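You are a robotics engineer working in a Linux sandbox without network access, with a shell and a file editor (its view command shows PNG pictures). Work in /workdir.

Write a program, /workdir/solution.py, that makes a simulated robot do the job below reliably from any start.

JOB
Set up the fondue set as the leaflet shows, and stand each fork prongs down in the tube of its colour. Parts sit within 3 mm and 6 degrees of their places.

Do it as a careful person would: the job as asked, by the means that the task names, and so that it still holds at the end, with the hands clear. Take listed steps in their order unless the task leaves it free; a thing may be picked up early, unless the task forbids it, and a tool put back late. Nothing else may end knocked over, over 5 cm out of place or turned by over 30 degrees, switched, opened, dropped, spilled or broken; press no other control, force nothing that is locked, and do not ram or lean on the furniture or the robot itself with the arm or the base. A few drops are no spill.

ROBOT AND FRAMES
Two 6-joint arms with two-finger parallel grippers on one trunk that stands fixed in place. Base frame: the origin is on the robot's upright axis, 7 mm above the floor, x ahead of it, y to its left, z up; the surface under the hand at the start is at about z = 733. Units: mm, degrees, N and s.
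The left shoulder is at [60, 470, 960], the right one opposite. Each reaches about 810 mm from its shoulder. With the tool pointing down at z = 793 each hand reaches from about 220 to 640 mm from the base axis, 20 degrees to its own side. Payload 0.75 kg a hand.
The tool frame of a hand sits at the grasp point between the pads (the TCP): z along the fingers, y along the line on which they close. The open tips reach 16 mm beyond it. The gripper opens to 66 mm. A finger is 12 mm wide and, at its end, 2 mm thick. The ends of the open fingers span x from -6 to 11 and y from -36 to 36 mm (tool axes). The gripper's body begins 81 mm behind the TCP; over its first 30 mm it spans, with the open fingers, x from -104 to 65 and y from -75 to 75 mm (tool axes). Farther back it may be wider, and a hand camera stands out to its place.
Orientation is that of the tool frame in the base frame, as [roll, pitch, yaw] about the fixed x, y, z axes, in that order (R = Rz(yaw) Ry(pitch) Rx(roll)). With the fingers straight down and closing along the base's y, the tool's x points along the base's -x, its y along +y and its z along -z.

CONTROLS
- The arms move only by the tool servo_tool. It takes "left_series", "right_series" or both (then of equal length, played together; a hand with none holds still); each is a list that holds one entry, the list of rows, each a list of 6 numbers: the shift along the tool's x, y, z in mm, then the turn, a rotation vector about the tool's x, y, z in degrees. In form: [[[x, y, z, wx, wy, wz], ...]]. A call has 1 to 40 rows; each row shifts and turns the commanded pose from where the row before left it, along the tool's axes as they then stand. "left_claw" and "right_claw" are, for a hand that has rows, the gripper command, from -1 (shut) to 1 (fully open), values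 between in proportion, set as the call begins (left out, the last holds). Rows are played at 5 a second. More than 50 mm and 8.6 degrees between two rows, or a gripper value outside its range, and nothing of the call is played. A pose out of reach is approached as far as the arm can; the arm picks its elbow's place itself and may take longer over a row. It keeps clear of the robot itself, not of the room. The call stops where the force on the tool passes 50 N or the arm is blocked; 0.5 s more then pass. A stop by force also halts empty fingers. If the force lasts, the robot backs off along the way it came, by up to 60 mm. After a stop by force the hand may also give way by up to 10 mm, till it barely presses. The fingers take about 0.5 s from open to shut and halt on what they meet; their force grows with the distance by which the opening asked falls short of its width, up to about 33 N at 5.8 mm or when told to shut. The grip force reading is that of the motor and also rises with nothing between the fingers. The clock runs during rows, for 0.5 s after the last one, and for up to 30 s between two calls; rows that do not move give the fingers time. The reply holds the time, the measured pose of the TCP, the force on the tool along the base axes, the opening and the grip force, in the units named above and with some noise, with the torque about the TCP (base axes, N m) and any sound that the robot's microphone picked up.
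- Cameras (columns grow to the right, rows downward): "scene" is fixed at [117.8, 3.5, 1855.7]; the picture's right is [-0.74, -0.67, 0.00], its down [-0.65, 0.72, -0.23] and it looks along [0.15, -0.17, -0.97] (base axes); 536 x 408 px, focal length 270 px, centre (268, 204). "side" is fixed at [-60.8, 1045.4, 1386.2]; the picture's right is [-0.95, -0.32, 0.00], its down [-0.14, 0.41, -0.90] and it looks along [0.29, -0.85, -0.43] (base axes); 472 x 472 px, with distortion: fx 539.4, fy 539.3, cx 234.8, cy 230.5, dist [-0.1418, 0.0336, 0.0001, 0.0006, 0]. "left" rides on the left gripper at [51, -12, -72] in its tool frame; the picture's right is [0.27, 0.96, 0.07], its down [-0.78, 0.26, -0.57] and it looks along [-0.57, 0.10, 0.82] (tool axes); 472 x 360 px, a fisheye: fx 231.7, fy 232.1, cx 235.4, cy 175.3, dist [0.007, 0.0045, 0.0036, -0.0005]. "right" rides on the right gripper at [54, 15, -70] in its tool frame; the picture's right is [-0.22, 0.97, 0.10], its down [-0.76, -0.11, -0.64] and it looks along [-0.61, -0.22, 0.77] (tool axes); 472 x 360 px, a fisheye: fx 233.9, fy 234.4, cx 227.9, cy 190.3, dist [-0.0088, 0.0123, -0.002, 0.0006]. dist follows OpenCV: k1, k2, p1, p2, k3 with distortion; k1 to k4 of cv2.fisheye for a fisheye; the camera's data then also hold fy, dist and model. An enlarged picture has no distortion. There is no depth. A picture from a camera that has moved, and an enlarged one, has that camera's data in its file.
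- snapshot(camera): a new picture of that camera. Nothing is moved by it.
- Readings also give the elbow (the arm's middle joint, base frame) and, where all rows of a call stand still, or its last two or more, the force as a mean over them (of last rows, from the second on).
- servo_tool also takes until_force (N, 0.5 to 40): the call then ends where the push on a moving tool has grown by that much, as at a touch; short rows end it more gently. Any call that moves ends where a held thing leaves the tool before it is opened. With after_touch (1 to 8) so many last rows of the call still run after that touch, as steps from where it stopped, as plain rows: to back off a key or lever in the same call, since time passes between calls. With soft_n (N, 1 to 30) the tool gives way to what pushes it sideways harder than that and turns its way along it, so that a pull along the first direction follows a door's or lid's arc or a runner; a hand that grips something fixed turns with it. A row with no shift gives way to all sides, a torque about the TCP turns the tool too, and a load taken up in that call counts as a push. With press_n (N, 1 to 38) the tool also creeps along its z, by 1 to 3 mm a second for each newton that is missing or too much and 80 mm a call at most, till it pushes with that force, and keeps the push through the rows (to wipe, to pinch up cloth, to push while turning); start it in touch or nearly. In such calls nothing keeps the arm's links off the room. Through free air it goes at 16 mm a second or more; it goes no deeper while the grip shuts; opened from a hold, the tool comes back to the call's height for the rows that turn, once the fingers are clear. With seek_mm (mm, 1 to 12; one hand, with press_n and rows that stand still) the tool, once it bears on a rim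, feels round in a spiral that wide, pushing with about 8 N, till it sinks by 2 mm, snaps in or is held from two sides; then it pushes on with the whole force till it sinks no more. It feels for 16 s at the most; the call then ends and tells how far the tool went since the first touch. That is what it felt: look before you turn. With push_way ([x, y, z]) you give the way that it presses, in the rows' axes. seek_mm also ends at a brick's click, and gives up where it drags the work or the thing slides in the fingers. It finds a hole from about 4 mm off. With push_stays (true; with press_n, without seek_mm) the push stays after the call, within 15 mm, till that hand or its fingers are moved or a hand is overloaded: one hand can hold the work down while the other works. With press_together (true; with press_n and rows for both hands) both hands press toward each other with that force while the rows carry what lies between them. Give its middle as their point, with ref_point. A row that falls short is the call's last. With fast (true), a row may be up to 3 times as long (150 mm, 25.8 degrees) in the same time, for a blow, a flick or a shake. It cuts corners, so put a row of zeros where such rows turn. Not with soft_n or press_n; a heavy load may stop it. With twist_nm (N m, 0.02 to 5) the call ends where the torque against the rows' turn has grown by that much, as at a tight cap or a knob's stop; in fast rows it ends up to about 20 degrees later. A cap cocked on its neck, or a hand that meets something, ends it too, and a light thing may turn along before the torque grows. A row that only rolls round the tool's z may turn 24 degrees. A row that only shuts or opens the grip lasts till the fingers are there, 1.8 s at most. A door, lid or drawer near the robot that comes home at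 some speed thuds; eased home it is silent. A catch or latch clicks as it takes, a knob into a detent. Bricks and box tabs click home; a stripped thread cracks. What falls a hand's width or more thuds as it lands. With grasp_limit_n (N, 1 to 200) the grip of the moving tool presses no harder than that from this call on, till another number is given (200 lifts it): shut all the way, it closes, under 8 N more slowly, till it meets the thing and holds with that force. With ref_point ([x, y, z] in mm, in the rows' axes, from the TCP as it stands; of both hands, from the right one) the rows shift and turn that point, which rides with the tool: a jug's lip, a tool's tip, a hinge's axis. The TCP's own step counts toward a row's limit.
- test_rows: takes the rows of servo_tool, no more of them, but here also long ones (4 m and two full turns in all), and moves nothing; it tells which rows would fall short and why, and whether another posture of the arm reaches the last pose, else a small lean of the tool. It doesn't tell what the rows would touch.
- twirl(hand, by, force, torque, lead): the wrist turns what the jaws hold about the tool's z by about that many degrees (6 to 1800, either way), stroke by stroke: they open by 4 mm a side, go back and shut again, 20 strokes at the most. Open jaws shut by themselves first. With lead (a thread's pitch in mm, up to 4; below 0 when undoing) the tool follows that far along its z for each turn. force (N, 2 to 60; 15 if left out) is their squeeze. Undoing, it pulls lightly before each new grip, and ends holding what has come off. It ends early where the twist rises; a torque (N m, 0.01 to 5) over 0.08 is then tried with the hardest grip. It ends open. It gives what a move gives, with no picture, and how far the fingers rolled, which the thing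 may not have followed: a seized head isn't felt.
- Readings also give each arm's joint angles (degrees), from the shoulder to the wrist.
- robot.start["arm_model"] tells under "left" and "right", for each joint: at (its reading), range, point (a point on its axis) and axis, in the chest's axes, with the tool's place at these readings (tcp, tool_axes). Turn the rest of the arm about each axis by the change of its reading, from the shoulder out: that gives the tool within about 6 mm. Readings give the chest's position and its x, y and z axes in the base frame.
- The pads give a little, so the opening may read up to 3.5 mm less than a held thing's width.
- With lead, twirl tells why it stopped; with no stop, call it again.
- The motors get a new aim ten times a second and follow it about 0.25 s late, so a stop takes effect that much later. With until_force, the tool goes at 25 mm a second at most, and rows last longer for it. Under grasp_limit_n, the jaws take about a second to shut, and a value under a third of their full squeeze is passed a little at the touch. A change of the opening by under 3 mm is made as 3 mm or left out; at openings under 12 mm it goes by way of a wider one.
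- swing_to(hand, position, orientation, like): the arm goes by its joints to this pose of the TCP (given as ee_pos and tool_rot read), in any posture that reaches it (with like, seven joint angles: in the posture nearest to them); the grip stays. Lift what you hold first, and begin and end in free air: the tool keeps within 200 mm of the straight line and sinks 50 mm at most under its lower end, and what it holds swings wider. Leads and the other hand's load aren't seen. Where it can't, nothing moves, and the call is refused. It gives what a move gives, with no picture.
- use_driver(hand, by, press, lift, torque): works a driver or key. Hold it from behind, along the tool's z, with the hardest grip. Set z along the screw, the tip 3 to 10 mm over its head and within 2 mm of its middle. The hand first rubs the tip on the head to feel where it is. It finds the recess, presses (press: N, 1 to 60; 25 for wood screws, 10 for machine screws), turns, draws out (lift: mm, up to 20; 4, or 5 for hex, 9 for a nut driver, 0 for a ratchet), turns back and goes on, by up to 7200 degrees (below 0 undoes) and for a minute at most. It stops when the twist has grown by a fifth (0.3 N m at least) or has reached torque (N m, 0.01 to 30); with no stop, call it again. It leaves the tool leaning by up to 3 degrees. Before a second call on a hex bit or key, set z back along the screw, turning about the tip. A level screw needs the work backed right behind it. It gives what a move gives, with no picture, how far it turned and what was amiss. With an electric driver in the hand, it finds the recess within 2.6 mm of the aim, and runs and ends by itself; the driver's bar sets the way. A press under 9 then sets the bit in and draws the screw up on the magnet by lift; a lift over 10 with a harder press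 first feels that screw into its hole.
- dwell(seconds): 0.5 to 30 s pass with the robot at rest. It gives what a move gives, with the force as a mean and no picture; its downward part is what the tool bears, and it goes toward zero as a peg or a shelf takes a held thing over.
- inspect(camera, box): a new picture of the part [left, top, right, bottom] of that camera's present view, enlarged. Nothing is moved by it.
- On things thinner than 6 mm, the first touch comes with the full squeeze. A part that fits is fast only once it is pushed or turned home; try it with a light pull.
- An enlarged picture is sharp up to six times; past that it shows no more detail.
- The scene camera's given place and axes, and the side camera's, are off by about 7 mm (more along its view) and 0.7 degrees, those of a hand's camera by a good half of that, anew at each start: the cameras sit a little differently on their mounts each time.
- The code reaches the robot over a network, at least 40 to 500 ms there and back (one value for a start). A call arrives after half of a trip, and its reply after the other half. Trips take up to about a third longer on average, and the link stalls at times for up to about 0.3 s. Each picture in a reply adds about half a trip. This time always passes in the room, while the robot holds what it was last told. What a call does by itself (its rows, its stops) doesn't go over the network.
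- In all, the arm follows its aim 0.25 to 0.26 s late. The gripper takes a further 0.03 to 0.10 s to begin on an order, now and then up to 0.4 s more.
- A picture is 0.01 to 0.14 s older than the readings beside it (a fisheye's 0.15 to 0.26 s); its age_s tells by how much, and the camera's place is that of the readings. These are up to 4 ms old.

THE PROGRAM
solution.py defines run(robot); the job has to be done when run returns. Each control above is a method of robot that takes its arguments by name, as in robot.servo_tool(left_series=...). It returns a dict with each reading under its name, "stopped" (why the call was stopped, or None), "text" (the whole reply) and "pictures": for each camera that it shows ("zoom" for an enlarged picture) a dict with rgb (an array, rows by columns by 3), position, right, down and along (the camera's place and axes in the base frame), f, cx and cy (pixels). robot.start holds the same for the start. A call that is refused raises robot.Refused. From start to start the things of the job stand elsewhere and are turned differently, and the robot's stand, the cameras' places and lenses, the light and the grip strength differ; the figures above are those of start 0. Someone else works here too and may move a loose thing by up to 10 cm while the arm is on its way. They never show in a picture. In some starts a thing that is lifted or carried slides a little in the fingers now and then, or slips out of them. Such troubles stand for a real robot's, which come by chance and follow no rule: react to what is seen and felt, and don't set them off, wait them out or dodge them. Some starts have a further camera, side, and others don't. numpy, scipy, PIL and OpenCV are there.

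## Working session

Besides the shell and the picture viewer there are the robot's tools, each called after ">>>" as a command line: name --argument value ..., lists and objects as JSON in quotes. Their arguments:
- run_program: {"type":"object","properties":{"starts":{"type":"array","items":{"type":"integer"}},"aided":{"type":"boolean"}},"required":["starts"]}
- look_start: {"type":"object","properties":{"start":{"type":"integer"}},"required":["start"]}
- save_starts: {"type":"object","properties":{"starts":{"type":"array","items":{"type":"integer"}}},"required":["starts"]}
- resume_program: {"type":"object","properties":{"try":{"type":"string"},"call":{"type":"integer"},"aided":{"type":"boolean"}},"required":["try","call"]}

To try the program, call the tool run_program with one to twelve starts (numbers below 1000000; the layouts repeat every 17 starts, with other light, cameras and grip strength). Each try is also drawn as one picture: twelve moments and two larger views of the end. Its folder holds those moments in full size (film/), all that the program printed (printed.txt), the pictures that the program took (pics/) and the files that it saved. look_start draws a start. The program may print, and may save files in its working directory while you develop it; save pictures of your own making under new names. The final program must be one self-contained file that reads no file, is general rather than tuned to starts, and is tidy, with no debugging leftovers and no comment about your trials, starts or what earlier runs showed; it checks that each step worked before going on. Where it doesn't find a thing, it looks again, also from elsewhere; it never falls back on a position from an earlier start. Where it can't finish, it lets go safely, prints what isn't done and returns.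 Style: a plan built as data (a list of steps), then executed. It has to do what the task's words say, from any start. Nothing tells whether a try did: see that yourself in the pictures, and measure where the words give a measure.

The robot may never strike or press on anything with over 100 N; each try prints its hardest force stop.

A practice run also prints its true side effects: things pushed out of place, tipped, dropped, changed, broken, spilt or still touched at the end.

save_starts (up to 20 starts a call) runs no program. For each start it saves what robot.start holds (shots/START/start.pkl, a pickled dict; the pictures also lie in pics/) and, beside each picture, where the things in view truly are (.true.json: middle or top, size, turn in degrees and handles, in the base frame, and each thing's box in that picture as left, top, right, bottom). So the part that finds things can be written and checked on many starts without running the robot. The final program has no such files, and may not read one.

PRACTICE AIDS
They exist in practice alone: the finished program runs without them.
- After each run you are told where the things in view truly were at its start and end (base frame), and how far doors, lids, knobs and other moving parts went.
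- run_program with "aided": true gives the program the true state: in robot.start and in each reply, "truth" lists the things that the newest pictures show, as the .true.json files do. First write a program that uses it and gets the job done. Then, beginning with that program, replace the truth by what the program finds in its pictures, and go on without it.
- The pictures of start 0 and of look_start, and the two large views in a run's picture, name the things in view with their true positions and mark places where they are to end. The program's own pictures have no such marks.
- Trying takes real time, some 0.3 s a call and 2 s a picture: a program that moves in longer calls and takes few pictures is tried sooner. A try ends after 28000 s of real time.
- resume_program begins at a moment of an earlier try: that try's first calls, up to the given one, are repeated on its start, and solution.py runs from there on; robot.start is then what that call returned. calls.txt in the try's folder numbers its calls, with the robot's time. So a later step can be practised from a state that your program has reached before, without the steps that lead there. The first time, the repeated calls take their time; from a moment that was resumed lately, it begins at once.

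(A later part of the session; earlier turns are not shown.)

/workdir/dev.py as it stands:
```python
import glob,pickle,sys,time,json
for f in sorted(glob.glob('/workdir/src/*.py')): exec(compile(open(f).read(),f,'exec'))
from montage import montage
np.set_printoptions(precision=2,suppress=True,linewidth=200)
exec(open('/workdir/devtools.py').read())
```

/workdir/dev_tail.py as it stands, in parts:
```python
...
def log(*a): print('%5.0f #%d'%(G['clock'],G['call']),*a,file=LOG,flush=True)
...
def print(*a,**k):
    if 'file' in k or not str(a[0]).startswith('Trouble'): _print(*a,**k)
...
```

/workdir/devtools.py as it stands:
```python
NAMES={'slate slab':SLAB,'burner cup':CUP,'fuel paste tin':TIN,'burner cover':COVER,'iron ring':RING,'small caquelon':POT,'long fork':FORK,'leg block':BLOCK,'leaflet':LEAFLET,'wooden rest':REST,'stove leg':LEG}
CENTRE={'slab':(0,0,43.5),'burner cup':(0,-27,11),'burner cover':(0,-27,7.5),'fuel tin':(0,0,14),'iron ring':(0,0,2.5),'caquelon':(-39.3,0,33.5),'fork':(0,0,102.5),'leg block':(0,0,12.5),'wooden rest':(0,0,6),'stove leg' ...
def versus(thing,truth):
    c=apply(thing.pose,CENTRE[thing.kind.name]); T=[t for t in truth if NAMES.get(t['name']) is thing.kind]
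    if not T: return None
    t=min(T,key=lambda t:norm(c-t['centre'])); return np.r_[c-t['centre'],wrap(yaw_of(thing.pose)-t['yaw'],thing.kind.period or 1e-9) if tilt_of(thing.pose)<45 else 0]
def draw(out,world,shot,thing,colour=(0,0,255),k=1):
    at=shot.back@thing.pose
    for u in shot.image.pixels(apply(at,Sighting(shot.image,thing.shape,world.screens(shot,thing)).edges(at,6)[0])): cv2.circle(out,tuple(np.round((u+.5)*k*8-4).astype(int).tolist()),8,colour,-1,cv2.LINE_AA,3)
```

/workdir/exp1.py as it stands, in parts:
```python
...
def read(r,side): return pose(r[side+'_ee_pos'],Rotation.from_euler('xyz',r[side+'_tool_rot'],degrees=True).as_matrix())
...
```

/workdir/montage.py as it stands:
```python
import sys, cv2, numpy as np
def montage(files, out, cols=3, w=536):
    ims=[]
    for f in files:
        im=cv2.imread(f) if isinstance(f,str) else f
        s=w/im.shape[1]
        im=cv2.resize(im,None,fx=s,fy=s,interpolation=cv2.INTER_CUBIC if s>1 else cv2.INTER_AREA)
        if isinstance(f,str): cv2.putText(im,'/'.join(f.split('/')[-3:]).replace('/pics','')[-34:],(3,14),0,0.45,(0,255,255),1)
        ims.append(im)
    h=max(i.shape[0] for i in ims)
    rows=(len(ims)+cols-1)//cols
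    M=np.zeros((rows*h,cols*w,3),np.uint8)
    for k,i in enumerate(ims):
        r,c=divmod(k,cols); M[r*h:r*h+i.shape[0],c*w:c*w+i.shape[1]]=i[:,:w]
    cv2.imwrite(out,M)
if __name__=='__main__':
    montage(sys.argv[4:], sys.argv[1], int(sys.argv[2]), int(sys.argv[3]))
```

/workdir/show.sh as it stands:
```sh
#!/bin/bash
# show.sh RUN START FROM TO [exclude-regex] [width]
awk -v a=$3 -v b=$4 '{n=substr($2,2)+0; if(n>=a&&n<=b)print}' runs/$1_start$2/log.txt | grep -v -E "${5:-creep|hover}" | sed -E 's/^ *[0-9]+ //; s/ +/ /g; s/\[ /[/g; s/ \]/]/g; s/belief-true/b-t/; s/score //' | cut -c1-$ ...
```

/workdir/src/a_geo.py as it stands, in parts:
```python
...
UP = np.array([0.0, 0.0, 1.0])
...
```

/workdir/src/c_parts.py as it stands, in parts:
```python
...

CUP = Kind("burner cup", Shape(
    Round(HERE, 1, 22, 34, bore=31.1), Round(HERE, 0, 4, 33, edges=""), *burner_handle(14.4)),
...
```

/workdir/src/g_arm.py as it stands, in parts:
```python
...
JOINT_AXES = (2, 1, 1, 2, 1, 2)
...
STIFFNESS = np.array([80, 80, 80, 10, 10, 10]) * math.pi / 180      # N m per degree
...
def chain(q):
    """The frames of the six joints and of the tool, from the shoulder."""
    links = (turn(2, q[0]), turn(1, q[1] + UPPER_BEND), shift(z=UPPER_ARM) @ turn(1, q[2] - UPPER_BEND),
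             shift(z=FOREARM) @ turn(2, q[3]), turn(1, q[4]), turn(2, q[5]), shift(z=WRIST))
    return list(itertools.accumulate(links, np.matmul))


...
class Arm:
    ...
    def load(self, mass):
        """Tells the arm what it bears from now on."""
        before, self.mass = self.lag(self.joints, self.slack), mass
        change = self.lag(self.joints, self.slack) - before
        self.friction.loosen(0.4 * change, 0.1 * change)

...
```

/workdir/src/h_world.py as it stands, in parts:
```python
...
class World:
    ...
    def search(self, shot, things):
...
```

```bash
cd /workdir && cat > t_j.py <<'E'
exec(open('dev.py').read())
M=[m for r in sys.argv[1:] for f in sorted(glob.glob('runs/%s*/moves.pkl'%r)) for m in pickle.load(open(f,'rb')) if m['free'] and np.abs(m['goal']-m['q0']).max()<3]
for heavy in (0,1):
    S=[m for m in M if (m['held'] in('iron ring','caquelon'))==heavy]
    want=np.array([m['goal']-m['q0'] for m in S]); err=np.array([m['q']-m['goal'] for m in S]); s0=np.array([m['s0'] for m in S]); s=np.array([m['slack'] for m in S])
    print('heavy',heavy,len(S))
    for name,c in (('still',np.abs(s)<.05),('same',s*s0>.8),('rev',s*s0<-.8),('from0',(np.abs(s)>.9)&(np.abs(s0)<.1)),('small',(np.abs(s)>.9)&(np.abs(want)<.15)),('large',(np.abs(s)>.9)&(np.abs(want)>.4))):
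        print(' %6s'%name,*['%4d %+.2f/%.2f'%(c[:,j].sum(),(err[:,j]*(np.sign(s[:,j]) if name!='still' else 1))[c[:,j]].mean(),1.48*np.median(np.abs(err[c[:,j],j]))) if c[:,j].sum()>5 else ' '*15 for j in range(6)])
E
python3 t_j.py 024; python3 - <<'E'
import pickle
s=pickle.load(open('/workdir/runs/024_start7/start.pkl','rb')); print({k:v for k,v in s.items() if k.startswith('left')})
E
```

```text
heavy 0 1939
  still 1892 -0.01/0.03 1125 +0.01/0.04 1788 -0.01/0.11   16 +0.06/0.11    6 +0.00/0.09   11 +0.00/0.09
   same                  581 -0.01/0.16   65 -0.07/0.29  901 -0.02/0.22 1071 -0.00/0.22  959 -0.02/0.26
    rev                   75 -0.03/0.22   17 +0.33/0.54  537 -0.00/0.21  603 -0.02/0.23  554 -0.01/0.27
  from0   42 -0.14/0.14  153 -0.02/0.16   69 -0.21/0.41   27 +0.03/0.16   16 +0.01/0.12   19 +0.07/0.27
  small                    6 -0.06/0.13                  500 +0.03/0.16  502 +0.03/0.15  438 +0.05/0.17
  large   42 -0.14/0.15  565 -0.02/0.17  142 -0.09/0.36  540 -0.05/0.29  690 -0.05/0.28  624 -0.06/0.34
heavy 1 246
  still  244 +0.01/0.04  128 +0.01/0.04  228 -0.03/0.10                                                
   same                   84 -0.16/0.24    8 +0.05/0.15  115 -0.03/0.22  103 +0.04/0.22  115 +0.02/0.25
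    rev                   11 -0.25/0.37                   68 -0.02/0.26   78 -0.03/0.32   78 -0.04/0.28
  from0                   23 -0.43/0.27   10 -0.17/0.38    7 +0.26/0.45    6 -0.09/0.29    8 -0.06/0.50
  small                                                   66 +0.05/0.22   63 +0.06/0.13   65 +0.04/0.15
  large                   67 -0.33/0.28   16 -0.08/0.29   60 -0.10/0.33   66 -0.06/0.27   77 -0.04/0.36
{'left_ee_pos': [280.1, 78.2, 1049.6], 'left_tool_rot': [179.3, -0.3, -180.0], 'left_wrist_force': [-0.6, -0.6, 0.7], 'left_moment': [0.0, 0.01, -0.05], 'left_opening': 66.0, 'left_grip_force': 0.2, 'left_joint angles': [60.7, 18.8, 0.0, 66.5, 0.0, 95.5, 60.7], 'left_elbow': [135.0, 336.1, 1225.0]}
```

```bash
cd /workdir && cat > offers.py <<'E'
import re,glob,sys,numpy as np
H={'cup':8.5,'tin':20.5,'cover':12.5,'leg':25.5,'ring':11.5,'caquelon':6.5,'fork':72.5}
for f in sorted(sum([glob.glob('runs/%s*/log.txt'%r) for r in sys.argv[2:]],[])):
    for seg in re.split(r'(?=#\d+ MOVE )',open(f).read())[1:]:
        m=re.match(r'#(\d+) MOVE (.*?) (left|right) cost (\S+) grasp (\d+) (final)?',seg); n=m[2].split()[-1]
        if not re.search(sys.argv[1],n) or not m[6]: continue
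        O=[]
        for o in re.finditer(r'(?:creep err \[[^\]]*\] (\S+)[^\n]*\n)?[^\n]*hover %s \[(.*?)\](.*?)sink \[(.*?)\]'%H[n],seg,re.S):
            h=list(map(float,o[2].split())); c=[list(map(float,x.split())) for x in re.findall(r'creep err \[(.*?)\]',o[3])]
            O.append('%.1f/%s°>%.1f z%.0f'%(np.hypot(*h[:2]),o[1],np.hypot(*c[0][:2]) if c else 0,float(o[4].split()[2])))
        if len(O)>1: print(f[14:].split('/')[0],m[1],n,m[3][0],' | '.join(O))
E
python3 offers.py . 024
```

```text
0 120 cover r 0.4/0.8°>2.8 z8 | 0.5/0.5°>1.6 z2
0 176 leg r 0.8/1.7°>1.2 z22 | 2.5/3.0°>0.7 z22 | 1.1/1.0°>1.1 z3
0 265 leg r 0.4/0.9°>3.6 z23 | 0.9/1.4°>0.4 z2
2 172 tin r 0.4/0.3°>1.6 z16 | 2.7/1.6°>3.4 z17 | 2.1/2.7°>1.4 z17 | 1.1/2.1°>0.8 z3
2 602 ring l 0.5/0.7°>1.1 z9 | 0.2/1.0°>0.8 z10
2 960 fork r 2.4/1.5°>1.4 z69 | 0.9/2.7°>0.9 z2
3 914 fork l 0.4/0.7°>0.7 z68 | 0.4/0.5°>1.4 z3
5 191 leg r 0.6/0.6°>1.0 z21 | 0.6/0.2°>0.6 z22 | 0.8/0.9°>2.6 z21 | 0.5/1.8°>1.3 z23 | 2.0/3.3°>3.3 z23 | 2.6/1.8°>3.1 z23 | 0.7/0.6°>1.6 z2
5 412 ring l 1.7/1.8°>3.0 z8 | 1.8/2.1°>3.4 z9 | 3.1/1.6°>1.8 z10 | 1.0/3.4°>1.2 z10 | 0.5/0.7°>0.6 z-0
6 247 cover r 1.3/1.7°>2.5 z9 | 0.4/0.6°>1.5 z1
7 42 cup r 1.1/0.9°>3.8 z6 | 0.7/0.5°>1.1 z2
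8 125 cover r 0.4/1.4°>2.2 z8 | 1.1/1.6°>0.8 z2
8 614 fork r 0.4/0.6°>0.3 z67 | 0.5/0.3°>0.9 z2
8 777 fork r 0.2/0.6°>0.5 z69 | 0.0/0.2°>1.0 z69 | 0.6/0.7°>1.2 z69 | 1.5/2.3°>0.2 z0
8 898 fork r 0.7/1.2°>1.2 z69 | 0.6/1.3°>1.0 z69 | 0.7/0.5°>1.6 z69 | 1.7/1.3°>1.4 z69 | 0.6/0.9°>1.0 z69 | 0.3/0.9°>0.8 z69 | 0.2/0.6°>0.3 z2
```

```bash
cd /workdir && cat > t_j2.py <<'E'
exec(open('dev.py').read())
M=[dict(m,run=f+m['side']) for r in sys.argv[1:] for f in sorted(glob.glob('runs/%s*/moves.pkl'%r)) if 'STOPPED' not in open(f.replace('moves.pkl','log.txt')).read() for m in pickle.load(open(f,'rb')) if m['free']]
print(len(M),len({m['run'] for m in M}))
q=np.array([m['q'] for m in M]); L=np.array([m['cmd']-m['q'] for m in M]); s=np.array([m['slack'] for m in M]); lev=np.array([m['lev'] for m in M])*.00981/STIFFNESS; d=np.abs(np.array([m['goal']-m['q0'] for m in M])); moved=np.abs(q-np.array([m['q0'] for m in M]))
F=np.array([chain(x) for x in q]); held=np.array([m['held'] for m in M])
def torque(j):
    P=[(0.8,(F[:,1,:3,3]+F[:,2,:3,3])*.5,1),(0.8,F[:,2,:3,3]*.65+F[:,3,:3,3]*.35,2),(0.32,F[:,2,:3,3]*.15+F[:,3,:3,3]*.85,2),(1.0,F[:,4,:3,3]+90*F[:,6,:3,2],4)]
    return sum(m*.00981*(np.cross(p-F[:,j,:3,3],UP)*F[:,j,:3,JOINT_AXES[j]]).sum(1) for m,p,k in P if k>=j) if 0<j<5 else np.zeros(len(q))
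side=lambda j:(np.cross(F[:,6,:3,0],UP)*F[:,j,:3,JOINT_AXES[j]]).sum(1)
for j in range(6):
    c=(np.abs(s[:,j])>.9)&(moved[:,j]>.15); T=torque(j); S=s[:,j]; r=held=='iron ring'; p=held=='caquelon'
    X=dict(one=1+0*S,s=S,T=T,sT=S*abs(T),x=side(j),ring=lev[:,j]*r,sring=S*abs(lev[:,j])*r,pot=lev[:,j]*p,spot=S*abs(lev[:,j])*p,sfar=S*(d[:,j]>3))
    A=np.array(list(X.values())).T[c]; y=L[c,j]; w=np.ones(len(y))
    for _ in range(5): b=np.linalg.lstsq(A*w[:,None],y*w,rcond=1e-6)[0]; e=y-A@b; w=1/np.sqrt(1+(e/.4)**2)
    print(j+1,c.sum(),' '.join('%s %.3f'%kv for kv in zip(X,b) if abs(kv[1])>1e-4),'sd %.2f'%(1.48*np.median(abs(e))),'heavy %.2f'%(1.48*np.median(abs(e[(r|p)[c]]))))
E
python3 t_j2.py 020 024 026
```

```text
2204 16
1 474 one -0.012 s 0.210 sfar -0.033 sd 0.14 heavy 0.15
2 1391 one -0.111 s 0.513 T 0.145 sT 0.068 x 0.006 ring 0.124 sring 0.030 pot 0.196 spot 0.103 sfar 0.013 sd 0.24 heavy 0.25
3 728 one -0.021 s 0.283 T 0.073 sT 0.040 x -0.053 ring 0.091 sring 0.005 pot 0.103 spot -0.027 sfar 0.013 sd 0.34 heavy 0.34
4 1415 one -0.007 s 0.086 T 0.546 sT 0.085 x -0.001 ring 0.047 sring 0.019 pot 0.032 spot -0.007 sfar 0.072 sd 0.25 heavy 0.27
5 1669 one 0.019 s 0.141 T 0.300 sT 0.088 x 0.059 ring 0.008 pot 0.030 spot -0.022 sfar 0.076 sd 0.27 heavy 0.26
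6 1538 one 0.023 s 0.142 x 0.140 ring 0.209 sring 0.001 pot 0.235 spot 0.018 sfar 0.070 sd 0.31 heavy 0.30
```

```bash
cd /workdir && for s in 0 1 2 5 6 9; do echo "-- $s"; grep FINAL runs/024_start$s/log.txt | grep -v -E 'fork|tin' | sed -E 's/.*FINAL //; s/ +/ /g; s/belief-true.*//; s/(burner|stove|iron) //; s/tries /t/; s/error //; s/true //' | tr '\n' ';'; echo; done; grep -E 'DONE caq' runs/024_start0/log.txt | cut -c1-200;  grep -o -E '#[0-9]+ survey.*caqu\*? [0-9./]+( MOVED [0-9. ]+)?' runs/024_start0/log.txt | sed -E 's/survey.*caqu//' | tail -7 | tr '\n' ' '
```

```text
-- 0
cup t1 0.40 [-52.2 -25.5 27.5] yaw -16 tilt 0 ;cover t1 0.34 [-38.3 -25.6 46.5] yaw 15 tilt 0 ;leg t1 0.49 [ 11.8 -32.4 61.5] yaw 10 tilt 0 ;leg t1 0.03 [-45.2 66.3 61.5] yaw -31 tilt 0 ;leg t1 0.09 [-102.4 -32.6 61.5] yaw -149 tilt 0 ;ring t1 0.32 [-44.8 -0.4 99.5] yaw 0 tilt 0 ;caquelon t1 0.21 [-83.1 4. 135.5] yaw -6 tilt 0 ;
-- 1
cup t1 0.53 [-52.9 -24.7 27.5] yaw -17 tilt 0 ;cover t1 0.49 [-38.6 -25. 46.5] yaw 14 tilt 0 ;leg t1 0.36 [-45.1 66.9 61.5] yaw 132 tilt 0 ;leg t1 0.19 [-103. -32.7 61.5] yaw 26 tilt 0 ;leg t1 0.81 [ 10.8 -33.3 61.5] yaw 59 tilt 0 ;ring t2 0.33 [-45.1 0.2 99.5] yaw -120 tilt 0 ;caquelon t2 0.31 [-84.7 2.1 135.5] yaw -1 tilt 0 ;
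-- 2
cup t2 0.82 [-56.1 -25. 27.5] yaw -21 tilt 0 ;cover t1 0.45 [-38.8 -25.9 46.5] yaw 14 tilt 0 ;leg t1 0.15 [-45.3 65.9 61.5] yaw 90 tilt 0 ;leg t1 0.15 [-102. -32.9 61.5] yaw 30 tilt 0 ;leg t2 0.06 [ 12. -32.5 61.5] yaw 77 tilt 0 ;
-- 5
cup t1 0.32 [-51.5 -26.6 28.5] yaw -16 tilt 0 ;cover t1 0.22 [-37.4 -25.8 46.5] yaw 14 tilt 0 ;leg t1 0.22 [-44.4 66.1 61.5] yaw -101 tilt 0 ;leg t1 0.39 [-102.3 -33.2 61.5] yaw -91 tilt 0 ;leg t1 0.19 [ 12.2 -33.2 61.5] yaw 172 tilt 0 ;ring t1 0.28 [-45.1 0.9 99.5] yaw 120 tilt 0 ;caquelon t1 0.38 [-83.3 0.3 135.5] yaw 0 tilt 0 ;
-- 6
cup t1 0.54 [-52.5 -25.8 28.5] yaw -15 tilt 0 ;cover t2 0.53 [-38.6 -27.5 46.5] yaw 15 tilt 0 ;leg t1 0.51 [-45.3 66. 61.5] yaw 86 tilt 0 ;leg t1 0.43 [-102.9 -33.7 61.5] yaw -156 tilt 0 ;leg t1 1.17 [ 12.1 -32.7 61.5] yaw 32 tilt 0 ;ring t1 0.17 [-45.3 0.5 99.5] yaw -120 tilt 0 ;caquelon t1 0.46 [-85. -2.7 135.5] yaw 1 tilt 0 ;
-- 9
cup t1 0.27 [-52.3 -25.6 28.5] yaw -16 tilt 0 ;cover t1 0.28 [-38.1 -26. 46.5] yaw 15 tilt 0 ;leg t1 0.19 [-45.3 66.1 61.5] yaw 64 tilt 0 ;leg t1 0.17 [ 12.3 -33.6 61.5] yaw 127 tilt 0 ;leg t1 0.04 [-102.4 -33. 61.5] yaw -52 tilt 0 ;ring t1 0.31 [-45. -0.9 99.5] yaw 0 tilt 0 ;caquelon t2 0.55 [-83.2 1. 135.5] yaw -1 tilt 0 ;
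  752 #489 DONE caquelon error 0.21 [ 0.4 -0.4  0.  -0.1 -0.   1. ] true [-83.1   4.  135.5] yaw -6 tilt 0 belief-true [-0.7 -5.   0. ]
#369  0.60/1360 #451  0.60/1360 #501 * 0.63/1328 #589 * 0.63/1328 #646 * 0.63/1328 #702 * 0.64/1328 #757 * 0.64/1328 
```

```bash
cd /workdir && ./show.sh 024 0 451 489 'creep|hover|slab|ring|survey|straight' 140; ls runs/024_start0/s*.jpg | tail -6; python3 - <<'E'
import cv2,glob
f=sorted(glob.glob('/workdir/runs/024_start0/s*.jpg'))[-1]; im=cv2.imread(f); print(im.shape); cv2.imwrite('/workdir/v/a.jpg',cv2.resize(im[600:1000,150:550],None,fx=2,fy=2))
E
```

```text
#451 MOVE caquelon right cost 0.1 grasp 328 final real 643
#452 travel right err [3.8 -0. -1.] q [-3 34 84 -1 64 87] open 23.8
#454 pic 78 caquelon 0.54 len 639 d [-0. 0.2 0.5 -0.1 -0. -0.1] 
#454 pic 79 caquelon 0.45 len 81 d [-0. 0.1 0.1 0.2 0. -0.1] 
#454 caquelon tilt 0.1 true [-270.9 -174.9 33.5] yaw 164 tilt 0 b-t [0.8 -1.3 -0.8]
#458 pic 80 caquelon 0.55 len 391 d [0.3 -0.1 0.1 -0.1 -0. 0.] 
#458 pic 81 caquelon 0.57 len 80 d [-0. 0. -0. 0.1 0. -0.] 
#458 caquelon tilt 0.1 true [-270.9 -174.9 33.5] yaw 164 tilt 0 b-t [0.8 -1.3 -0.8]
#460 sink [1. 0.2 0.3]
#461 grip 0 -> 2.9 32.8
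#464 pic 82 caquelon 0.41 len 261 d [-5.9 -3.4 -0.1 -0.1 0.1 -1.5] 
#464 pic 83 caquelon 0.48 len 12 d [0. 0.1 0.1 0.2 -0. -0.] 
#464 caquelon tilt 0.8 true [-266.4 -174.6 75.5] yaw 157 tilt 1 b-t [2.1 2.1 -0.2]
#466 travel right err [0.2 2.2 -0.6] q [43 14 98 -3 63 -63] open 2.9
#468 pic 84 caquelon 0.68 len 253 d [-0.1 0.8 0.3 0.7 0. -0.4] 
#468 pic 85 caquelon 0.51 len 710 d [0.2 -0.2 -0.2 -0.2 -0. 1.3] 
#468 caquelon tilt 0.4 true [-82.3 4.5 163.5] yaw -5 tilt 0 b-t [0.2 -3.9 0.6]
#478 pic 86 caquelon 0.66 len 278 d [-0. 0. 0.1 0.1 0. -0.] 
#478 pic 87 caquelon 0.50 len 704 d [0. 0. -0. -0. 0. 0.1] 
#478 caquelon tilt 2.1 true [-81. 6.3 148.5] yaw -6 tilt 2 b-t [-0.9 -4.2 0.3]
#484 sink [0.7 1.2 1.4]
#487 grip 14.9 -> 15.0 0.0
#489 pic 88 caquelon 0.56 len 952 d [0.1 -0.3 0.1 -0.1 -0. 1.2] 
#489 caquelon tilt 0.2 true [-83.1 4. 135.5] yaw -6 tilt 0 b-t [-0.7 -5. 0.1]
#489 DONE caquelon error 0.21 [0.4 -0.4 0. -0.1 -0. 1.] true [-83.1 4. 135.5] yaw -6 tilt 0 b-t [-0.7 -5. 0.]
runs/024_start0/s077.jpg
runs/024_start0/s089.jpg
runs/024_start0/s107.jpg
runs/024_start0/s117.jpg
runs/024_start0/s129.jpg
runs/024_start0/s142.jpg
(1340, 1050, 3)
```

View /workdir/v/a.jpg

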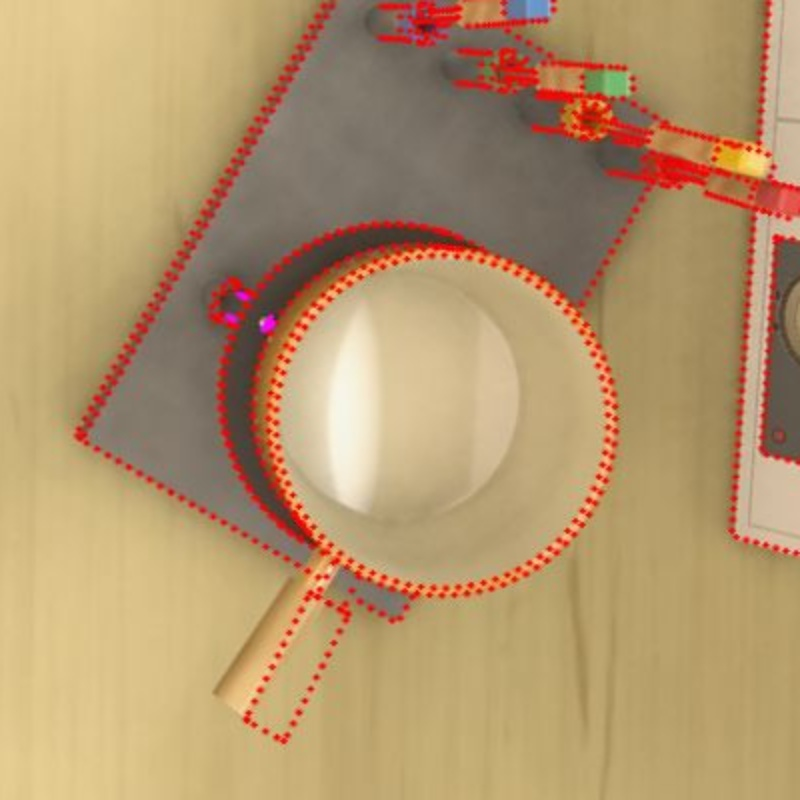

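```bash
cd /workdir && ./show.sh 024 2 30 172 'creep|slab|survey|straight|find|calib|travel|hover (4|13)' 125 | sed 's/burner cup //' | awk '/MOVE/{f=1} f' | head -70;  grep -o -E 'cup\* [0-9./]+( MOVED [0-9. ]+)?' runs/024_start2/log.txt | head -4
```

```text
#38 MOVE left cost 7.8 grasp 9 final real 114
#40 pic 7 0.65 len 440 d [-1.3 -0.1 -1.7 -0.4 -0.1 0.4] 
#40 tilt 0.2 true [7.2 -222.3 10.5] yaw -100 tilt 0 b-t [0.5 -1.4 -0.1]
#43 pic 8 0.70 len 221 d [-0.1 -0.2 -0. -0.1 -0.1 -0.1] 
#43 tilt 0.2 true [7.2 -222.3 10.5] yaw -100 tilt 0 b-t [0.5 -1.4 -0.]
#52 sink [-0.8 1.6 -1.5]
#53 grip 0 -> 11.2 33.1
#55 pic 9 0.66 len 64 d [-0.2 0.3 0.5 0. -0.2 0.2] 
#55 tilt 0.8 true [5.5 -220.9 51.5] yaw -99 tilt 1 b-t [1.2 -1.4 -0.6]
#57 pic 10 0.70 len 71 d [-0. 0. 0. 0. -0.2 0.] 
#57 tilt 0.2 true [-53.9 -24.5 59.5] yaw -15 tilt 0 b-t [1.3 -1.2 0.7]
#60 pic 11 0.73 len 68 d [-0.1 -0.1 -0. -0.1 0.1 0.1] 
#60 tilt 0.3 true [-53.9 -24.5 40.5] yaw -15 tilt 0 b-t [1.3 -1.7 0.8]
#63 pic 12 0.76 len 63 d [0. -0. 0. -0. -0.1 0.] 
#63 tilt 0.5 true [-19.7 -196.6 39.5] yaw -43 tilt 1 b-t [1. -1.4 0.4]
#69 sink [0.6 -1. -0.6]
#70 grip 23.2 -> 23.1 0.1
#72 pic 13 0.68 len 385 d [0.4 0.3 0.5 -0.2 -0.1 -0.4] 
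#72 tilt 0.2 true [-22.9 -196.9 10.5] yaw -44 tilt 0 b-t [0.8 -0.6 0.5]
#83 MOVE right cost 1.1 grasp 11 final real 164
#85 pic 15 0.63 len 363 d [0.1 0.6 -2.7 0.5 -0.1 -0.1] 
#85 tilt 0.2 true [-22.9 -196.9 10.5] yaw -44 tilt 0 b-t [0.8 -0.4 -0.7]
#88 pic 16 0.63 len 285 d [0. 0.9 0.8 -0.2 0.1 -0.1] 
#88 tilt 0.1 true [-22.9 -196.9 10.5] yaw -44 tilt 0 b-t [1. -0.2 -0.4]
#94 sink [1.3 -0.3 -2.6]
#95 grip 0 -> 11.2 32.8
#97 pic 17 0.64 len 118 d [0.3 0. 0.2 -0. 0.3 -0.3] 
#97 tilt 0.1 true [-22.9 -196.9 53.5] yaw -43 tilt 0 b-t [1. -0.2 -0.1]
#99 pic 18 0.61 len 131 d [-0. 0.1 -0. 0. 0. 0.] 
#99 tilt 0.4 true [-50.7 -24.2 60.5] yaw -15 tilt 0 b-t [0.3 -1.7 0.]
#104 pic 19 0.58 len 124 d [-0. -0. 0. 0. 0.1 0.] 
#104 tilt 0.8 true [-52.9 -24.7 40.5] yaw -15 tilt 0 b-t [0.7 -1.4 -0.1]
#108 hover 8.5 [0.1 -0.2 9.1]
#113 sink [1. 0.7 3.6]
#118 hover 0.6 [1. 0.8 3.6]
#119 grip 23.2 -> 23.1 0.0
#121 pic 20 0.76 len 269 d [0.8 -0.8 -1. 0. 0.3 -2.] 
#121 tilt 0.3 true [-52.9 -24.7 27.5] yaw -17 tilt 0 b-t [0.4 -1. -0.4]
#121 DONE error 0.35 [0.3 0. -0.8 0. 0.2 -2.1] true [-52.9 -24.7 27.5] yaw -17 tilt 0 b-t [0.3 -1.1 -0.3]
#131 MOVE fuel tin right cost 2.1 grasp 1 final real 215
#133 pic 22 fuel tin 0.65 len 331 d [-0.8 1.4 -0.7 0.4 0.3 0.1] 
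#133 fuel tin tilt 0.1 true [108.4 -184.1 13.5] yaw 4 tilt 0 b-t [1.2 -0.3 -0.3]
#137 pic 23 fuel tin 0.67 len 282 d [0.5 -1.3 0.8 -0. 0. -0.] 
#137 fuel tin tilt 0.2 true [108.4 -184.1 13.5] yaw 4 tilt 0 b-t [2.6 -0. 0.]
#141 sink [-0.9 -0.5 -1.9]
#142 grip 0 -> 57.8 33.1
#144 pic 24 fuel tin 0.57 len 259 d [1. -0.1 -0.1 -0.2 -0.5 -0.] 
#144 fuel tin tilt 0.3 true [110.3 -184.5 58.5] yaw 4 tilt 0 b-t [1.7 0.1 -0.4]
#146 pic 25 0.56 len 288 d [-0.2 0. -0.1 -0. -0.2 0.1] 
#146 pic 25 fuel tin 0.54 len 323 d [-0. -0. 0. 0. 0. 0.] 
#146 fuel tin tilt 0.2 true [-44.1 -0.1 78.5] yaw 92 tilt 0 b-t [0.6 -0.3 0.2]
#149 hover 25 [0. 0.1 25.6]
#150 pic 26 0.57 len 213 d [0. -0.1 0.1 -0. 0. -0.3] 
#150 pic 26 fuel tin 0.55 len 280 d [-0.1 -0. 0. -0.1 0. 0.] 
#150 fuel tin tilt 0.4 true [-44.9 1.1 60.5] yaw 92 tilt 1 b-t [-0.5 -0.6 0.]
#151 hover 20.5 [-0.2 0.3 21.3]
#154 sink [-2. -0.8 -0.1]
#159 hover 0.6 [-1.7 -0.7 0.2]
#160 grip 66.0 -> 66.0 0.1
#162 pic 27 fuel tin 0.74 len 245 d [-0.7 -0.1 -0.3 0. 0.6 0.] 
#162 fuel tin tilt 0.6 true [-44.4 -1. 34.5] yaw 92 tilt 0 b-t [0.4 -1.3 0.3]
#162 DONE fuel tin error 0.91 [1.1 -2.5 -0.2 -0.7 0.3 135.] true [-44.4 -1. 34.5] yaw 92 tilt 0 b-t [0.4 -1.3 0.3]
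#172 MOVE fuel tin right cost 3.6 grasp 1 final real 257
cup* 0.65/565
cup* 0.28/452
cup* 0.40/497
cup* 0.72/187
```

```bash
cd /workdir && ./show.sh 024 2 172 290 'creep|slab|straight|find|calib|travel|hover (4|13)|tilt .* b-t' 125 | sed 's/survey.*//' | head -50; grep -E 'DONE (burner|fuel)' runs/024_start2/log.txt | sed -E 's/ +/ /g' | cut -c1-150; grep -h -E 'DONE fuel' runs/024_start*/log.txt | sed -E 's/ +/ /g; s/.*error//; s/yaw.*belief/b/'
```

```text
#172 MOVE fuel tin right cost 3.6 grasp 1 final real 257
#174 pic 29 fuel tin 0.68 len 257 d [0.5 1. -0.9 0.1 0.2 0.] 
#174 fuel tin tilt 0.8 true [-44.4 -1. 34.5] yaw 92 tilt 0 b-t [0.3 -1.3 0.1]
#179 pic 30 fuel tin 0.75 len 211 d [-0.2 -0.6 0.1 -0. -0. 0.] 
#179 fuel tin tilt 0.8 true [-44.4 -1. 34.5] yaw 92 tilt 0 b-t [0.3 -1.3 0.1]
#183 sink [-0.9 -0.1 -3.5]
#184 grip 0 -> 57.8 32.9
#186 pic 31 fuel tin 0.54 len 264 d [2.1 -0.2 0.3 -0.5 -0.5 -0.] 
#186 fuel tin tilt 0.6 true [-46.1 0.4 78.5] yaw 92 tilt 1 b-t [0.2 -0.9 0.4]
#188 pic 32 burner cup 0.60 len 268 d [-0.3 0.5 -0. -0. -0. 3.6] 
#188 pic 32 fuel tin 0.58 len 325 d [0. -0. -0. 0. -0. -0.] 
#188 fuel tin tilt 0.6 true [-44.7 2.1 77.5] yaw 77 tilt 1 b-t [0. -1.2 0.2]
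#190 hover 25 [-0.3 -0.7 23.9]
#191 pic 33 burner cup 0.56 len 195 d [-0.1 -0. -0.1 0. 0. 0.1] 
#191 pic 33 fuel tin 0.60 len 279 d [-0. -0. -0. -0. 0. 0.] 
#191 fuel tin tilt 0.2 true [-44.9 1.1 59.5] yaw 77 tilt 0 b-t [0.4 -1.1 -0.2]
#198 hover 20.5 [0.4 0.1 19.9]
#201 sink [2.5 2.4 16.2]
#203 hover 25 [0. -0.1 24.]
#204 pic 34 burner cup 0.54 len 192 d [0.5 -0. -0. -0. 0. 1.] 
#204 pic 34 fuel tin 0.59 len 278 d [0. -0. -0. -0. -0. 0.] 
#204 fuel tin tilt 0.7 true [-45.9 1.4 59.5] yaw 77 tilt 1 b-t [0.5 -0.6 0.2]
#212 hover 20.5 [2.2 1.5 23.]
#216 sink [2.7 2.1 16.8]
#224 hover 25 [0. 1.7 26.2]
#225 pic 35 burner cup 0.56 len 194 d [-0.2 0. 0. -0. 0. 0.1] 
#225 pic 35 fuel tin 0.60 len 279 d [-0. -0. 0. -0. -0. 0.] 
#225 fuel tin tilt 2.2 true [-47.8 1.8 61.5] yaw 76 tilt 2 b-t [0.9 -1.1 -0.6]
#233 hover 20.5 [1. 1.8 20.5]
#236 sink [3.7 4.5 17.]
#244 hover 25 [0.7 0.2 25.5]
#245 pic 36 burner cup 0.57 len 189 d [-0.5 -0.4 -0. 0. 0. 0.1] 
#245 pic 36 fuel tin 0.58 len 279 d [0. -0. -0. -0. -0. 0.] 
#245 fuel tin tilt 2.0 true [-45.6 2.3 61.5] yaw 76 tilt 2 b-t [-0.5 -1.5 -0.6]
#253 hover 20.5 [-0.8 0.8 20.8]
#257 sink [-1.2 0.6 2.8]
#262 hover 0.6 [-0.1 1.5 1.1]
#263 grip 66.0 -> 66.0 0.0
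#265 pic 37 fuel tin 0.77 len 259 d [-0.1 -0.1 -0.2 0.1 0.6 0.] 
#265 fuel tin tilt 0.6 true [-47.1 0.6 34.5] yaw 76 tilt 0 b-t [0.6 -1.1 0.3]
#265 DONE fuel tin error 0.52 [-1.4 -0.7 -0.1 -0.5 0.4 119.2] true [-47.1 0.6 34.5] yaw 76 tilt 0 b-t [0.6 -1.2 0.4]
#275 MOVE burner cover right cost 0.1 grasp 12 final real 355
#277 pic 39 burner cover 0.77 len 389 d [0.5 0.1 -1.2 0.1 -0.1 0.3] 
#277 burner cover tilt 0.1 true [-177.1 -171.6 7.5] yaw 48 tilt 0 b-t [-0.9 -1. -1.3]
#280 pic 40 burner cover 0.76 len 366 d [1.1 0.8 0.7 0.1 0.1 -0.2] 
#280 burner cover tilt 0.2 true [-177.1 -171.6 7.5] yaw 48 tilt 0 b-t [-0.9 -0.8 -1.]
#284 sink [0.8 1.5 -1.]
#285 grip 0 -> 10.9 32.9
#287 pic 41 burner cover 0.70 len 153 d [0.4 -1. -0.5 -0.3 0.7 -0.1] 
#287 burner cover tilt 0.5 true [-178.9 -170.1 53.5] yaw 48 tilt 0 b-t [0.3 -1.4 -1.2]
 191 #121 DONE burner cup error 0.35 [ 0.3 0. -0.8 0. 0.2 -2.1] true [-52.9 -24.7 27.5] yaw -17 tilt 0 belief-true [ 0.3 -1.1 -0.3]
 246 #162 DONE fuel tin error 0.91 [ 1.1 -2.5 -0.2 -0.7 0.3 135. ] true [-44.4 -1. 34.5] yaw 92 tilt 0 belief-true [ 0.4 -1.3 0.3]
 368 #265 DONE fuel tin error 0.52 [ -1.4 -0.7 -0.1 -0.5 0.4 119.2] true [-47.1 0.6 34.5] yaw 76 tilt 0 belief-true [ 0.6 -1.2 0.4]
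 419 #304 DONE burner cover error 0.45 [-0.8 0.6 -1. 0. -0.1 0.1] true [-39.6 -24.7 46.5] yaw 15 tilt 0 belief-true [ 0.7 -1. -1. ]
 0.36 [ 0.7 0.7 -0.5 2.5 -0.1 -105. ] true [-44.8 -0.4 34.5] b-true [ 0. 0.8 -0. ]
 0.36 [ 0.5 0.9 -0.4 0. -0.1 -89.9] true [-43.9 0.1 34.5] b-true [-0.6 0.7 0.1]
 0.91 [ 1.1 -2.5 -0.2 -0.7 0.3 135. ] true [-44.4 -1. 34.5] b-true [ 0.4 -1.3 0.3]
 0.52 [ -1.4 -0.7 -0.1 -0.5 0.4 119.2] true [-47.1 0.6 34.5] b-true [ 0.6 -1.2 0.4]
 0.74 [-0.2 2.2 -0.5 1.9 -1.2 74.7] true [-45.1 1.6 34.5] b-true [-0. -0. -0.]
 0.10 [ -0.1 -0.1 -0.3 0.7 0.1 -149.7] true [-45.1 0.6 34.5] b-true [-0.2 -0.8 0.2]
 0.25 [ 0.6 0. -0.5 -0.5 -0. 135. ] true [-44.2 -0.1 35.5] b-true [-0.3 0.2 -1. ]
 0.51 [ 0.7 -1.3 -0.4 0. -0.1 -75.2] true [-44.5 -1.6 35.5] b-true [ 0.2 0.3 -0.9]
 0.53 [ -0.5 -1.4 -0.5 -0.4 0.1 119.8] true [-45.9 -0.4 35.5] b-true [ 0.4 -0.9 -1. ]
 0.32 [ 0.7 -0.4 -0.5 -0.4 0.3 120.9] true [-44.2 0.6 35.5] b-true [-0.2 -0.9 -1. ]
 0.37 [ 0.9 -0.4 -0.5 -2.1 1.4 179.8] true [-45.6 -0.1 35.5] b-true [ 1.2 -0.1 -1. ]
```

```bash
cd /workdir && grep -E 'DONE burner cover' runs/024_start*/log.txt | sed -E 's/ +/ /g; s/runs.024_start(.).*#([0-9]+).*error/\1 \2/; s/tilt.*belief/b/'; ./show.sh 024 8 150 290 'creep|slab|survey|travel|hover (4|13|17)|tin|cup' 125 | sed 's/burner cover //' | grep -B2 -A5 -E 'hover 0.6' | head -30
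```

```text
0 164 0.34 [ 0.4 0.6 -0.7 0.4 0. -0.3] true [-37.8 -26.5 46.5] yaw 15 b-true [-0. 1. -0.9]
1 180 0.49 [ 0.4 1. -1. 0. -0. -0.2] true [-37.2 -25.8 46.5] yaw 15 b-true [-0.8 0.8 -1. ]
2 304 0.45 [-0.8 0.6 -1. 0. -0.1 0.1] true [-39.6 -24.7 46.5] yaw 15 b-true [ 0.7 -1. -1. ]
3 286 0.53 [ 0.7 0.8 -1.2 0. 0. -0.1] true [-37.7 -25. 46.5] yaw 14 b-true [ 0.1 -0.2 -1.2]
5 181 0.22 [ 0.3 -0.2 -0.6 -0.1 -0.1 -0.5] true [-37.4 -25.8 46.5] yaw 14 b-true [-0.6 -0.5 -0.5]
6 187 0.48 [-0.2 -0.9 -1.1 -0.1 -0. 0.1] true [-37.6 -27.6 46.5] yaw 15 b-true [-0.3 0.7 -1.1]
6 296 0.53 [-0.6 -0.9 -1.1 -0. 0.1 -0.4] true [-38.6 -27.5 46.5] yaw 15 b-true [ 0.1 0.3 -1.1]
7 202 0.51 [-0.4 -1. -1. 0. -0. 0.1] true [-38.9 -26.5 46.5] yaw 15 b-true [ 0.8 -0.6 -1. ]
8 184 0.82 [ 2. 0.7 -1.2 0.1 -0.1 1.8] true [-34.8 -24.5 46.5] yaw 17 b-true [-0.7 -0.1 -1.3]
8 233 0.97 [ 1.9 2. -1.1 0. 0. -0.1] true [-36.6 -23.3 46.5] yaw 15 b-true [-0.1 -0.4 -1.1]
8 289 0.86 [ 1.9 1.4 -1.1 0.1 -0. 0.1] true [-35.7 -24.4 46.5] yaw 15 b-true [-0.8 0.2 -1.2]
9 151 0.29 [-0.2 -0.1 -0.8 -0. 0.2 0.2] true [-38.9 -26.6 46.5] yaw 15 b-true [ 0.8 0.4 -0.8]
#173 hover 12.5 [0.9 -0.7 11.4]
#176 sink [-0.3 -1. 2.4]
#181 hover 0.6 [1. -1.3 0.1]
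#182 grip 22.8 -> 22.8 0.0
#183 straight err [-0.6 -0.6 -0.7] 0.5 open 22.8
#184 pic 27 0.85 len 334 d [0.2 0.4 -1.5 0.2 -0.1 0.3] 
#184 tilt 0.1 true [-34.8 -24.5 46.5] yaw 17 tilt 0 b-t [-0.7 0. -1.5]
#184 DONE error 0.82 [2. 0.7 -1.2 0.1 -0.1 1.8] true [-34.8 -24.5 46.5] yaw 17 tilt 0 b-t [-0.7 -0.1 -1.3]
--
#223 hover 12.5 [0.4 0. 11.]
#225 sink [0.2 -0.2 0.8]
#230 hover 0.6 [1.4 -0.1 1.4]
#231 grip 22.8 -> 22.8 0.1
#232 straight err [0.7 1.1 0.] 0.1 open 22.8
#233 pic 34 0.80 len 317 d [0.8 0.6 -1.3 0.1 0. -0.6] 
#233 tilt 0.1 true [-36.6 -23.3 46.5] yaw 15 tilt 0 b-t [-0.1 -0.3 -1.2]
#233 DONE error 0.97 [1.9 2. -1.1 0. 0. -0.1] true [-36.6 -23.3 46.5] yaw 15 tilt 0 b-t [-0.1 -0.4 -1.1]
--
#277 hover 12.5 [1.5 -1.2 12.7]
#281 sink [2. 1. 2.6]
#286 hover 0.6 [1.2 -0.6 2.1]
#287 grip 22.8 -> 22.8 0.1
#288 straight err [0.1 -0.4 -0.6] 0.2 open 22.8
#289 pic 41 0.85 len 341 d [0.6 0.3 -1.4 0.1 -0. -0.3] 
#289 tilt 0.1 true [-35.7 -24.4 46.5] yaw 15 tilt 0 b-t [-0.8 0.3 -1.3]
#289 DONE error 0.86 [1.9 1.4 -1.1 0.1 -0. 0.1] true [-35.7 -24.4 46.5] yaw 15 tilt 0 b-t [-0.8 0.2 -1.2]
```

```bash
cd /workdir && grep -E 'DONE .* fork' runs/024_start*/log.txt | sed -E 's/ +/ /g; s/runs.024_start(.).*#([0-9]+).*error/\1 \2/; s/true \[ ?\S+ \S+ (\S+) ?\].*tilt (\S+).*/z \1 t \2/' | awk '$3>0.33'; grep -E 'TROUBLE|MOVE (stove|red|blue)|SOUND' runs/024_start[138]/log.txt | sed -E 's/ +/ /g; s/runs.024_start(.)[^#]*#/\1 #/; s/real.*//; s/was stopped.*: //' | cut -c1-75 | awk '$1==1&&substr($2,2)+0>600||$1==3&&substr($2,2)+0<530||$1==8&&substr($2,2)+0>280' | head -40
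```

```text
0 577 0.49 [ 3.3 -3.6 0. -6.4 0.9 105.9] z 119.5 t 4
0 634 0.40 [ 1.5 2.5 0. 2.4 -5.8 100. ] z 119.5 t 4
1 527 0.80 [ 1.1 -6.3 4.7 -3.7 -5.9 -102. ] z 119.5 t 4
3 958 0.45 [-4.4 -0.8 0.4 1.9 1.1 -0.1] z 119.5 t 2
5 818 0.34 [ -2.8 -1.4 -0.8 -6.3 -0.5 -141.3] z 119.5 t 4
8 662 0.34 [ 0. -2.4 -1. -4.7 0.5 -25.6] z 119.5 t 4
8 742 0.53 [-5.2 -0.7 -0. -1. 5. -9.4] z 119.5 t 4
8 1079 0.43 [ -2.4 -2.7 -0.2 -6.9 -3.2 -134.4] z 119.5 t 6
1 #736 MOVE red fork left cost 4.1 grasp 5 [368.3 62.6 743.8] 
1 #764 MOVE red fork right cost 0.1 grasp 4 final 
1 #824 MOVE blue fork right cost 10.0 grasp 2 [ 468.3 -287.4 744.1] 
1 #843 TROUBLE the right arm finds no free way
1 #844 TROUBLE the right arm the held thing left the tool; the commanded po
1 #885 TROUBLE there is no way to grip the blue fork and to put it in its p
1 #897 TROUBLE there is no way to grip the blue fork and to put it in its p
1 #907 TROUBLE there is no way to grip the blue fork and to put it in its p
3 #23 TROUBLE the slab isn't where it was
3 #299 MOVE stove leg right cost 3.5 grasp 8 final 
3 #349 MOVE stove leg right cost 0.6 grasp 6 final 
3 #408 MOVE stove leg right cost 0.6 grasp 6 final 
3 #419 TROUBLE the stove leg doesn't sit in the hand as it should
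3 #425 TROUBLE the right arm the force on the tool passed its limit at 52 N
3 #447 MOVE stove leg right cost 0.6 grasp 16 final 
3 #449 TROUBLE the stove leg isn't where it was
3 #463 MOVE stove leg right cost 0.7 grasp 14 final 
3 #465 TROUBLE the stove leg isn't where it was
3 #479 MOVE stove leg right cost 6.3 grasp 0 final 
8 #300 MOVE stove leg right cost 5.0 grasp 12 final 
8 #357 MOVE stove leg right cost 1.2 grasp 7 final 
8 #412 MOVE stove leg right cost 0.3 grasp 4 final 
8 #491 TROUBLE the left arm the force on the tool passed its limit at 50 N 
8 #493 TROUBLE the left arm the force on the tool passed its limit at 50 N 
8 #516 MOVE stove leg right cost 7.8 grasp 1 final 
8 #535 TROUBLE the right arm the held thing left the tool; the commanded po
8 #548 TROUBLE there is no way to grip the stove leg and to put it in its p
8 #558 TROUBLE there is no way to grip the stove leg and to put it in its p
8 #568 TROUBLE there is no way to grip the stove leg and to put it in its p
8 #578 TROUBLE there is no way to grip the stove leg and to put it in its p
8 #588 MOVE blue fork left cost 4.3 grasp 17 [280.5 97.8 740.4] 
8 #614 MOVE blue fork right cost 0.3 grasp 3 final 
8 #871 MOVE red fork left cost 4.1 grasp 16 [355.5 47.8 740.7] 
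8 #898 MOVE red fork right cost 0.1 grasp 4 final 
8 #1021 SOUND heard: thud
8 #1028 TROUBLE the red fork didn't stay in its place
8 #1040 MOVE red fork right cost 5.8 grasp 25 final 
```

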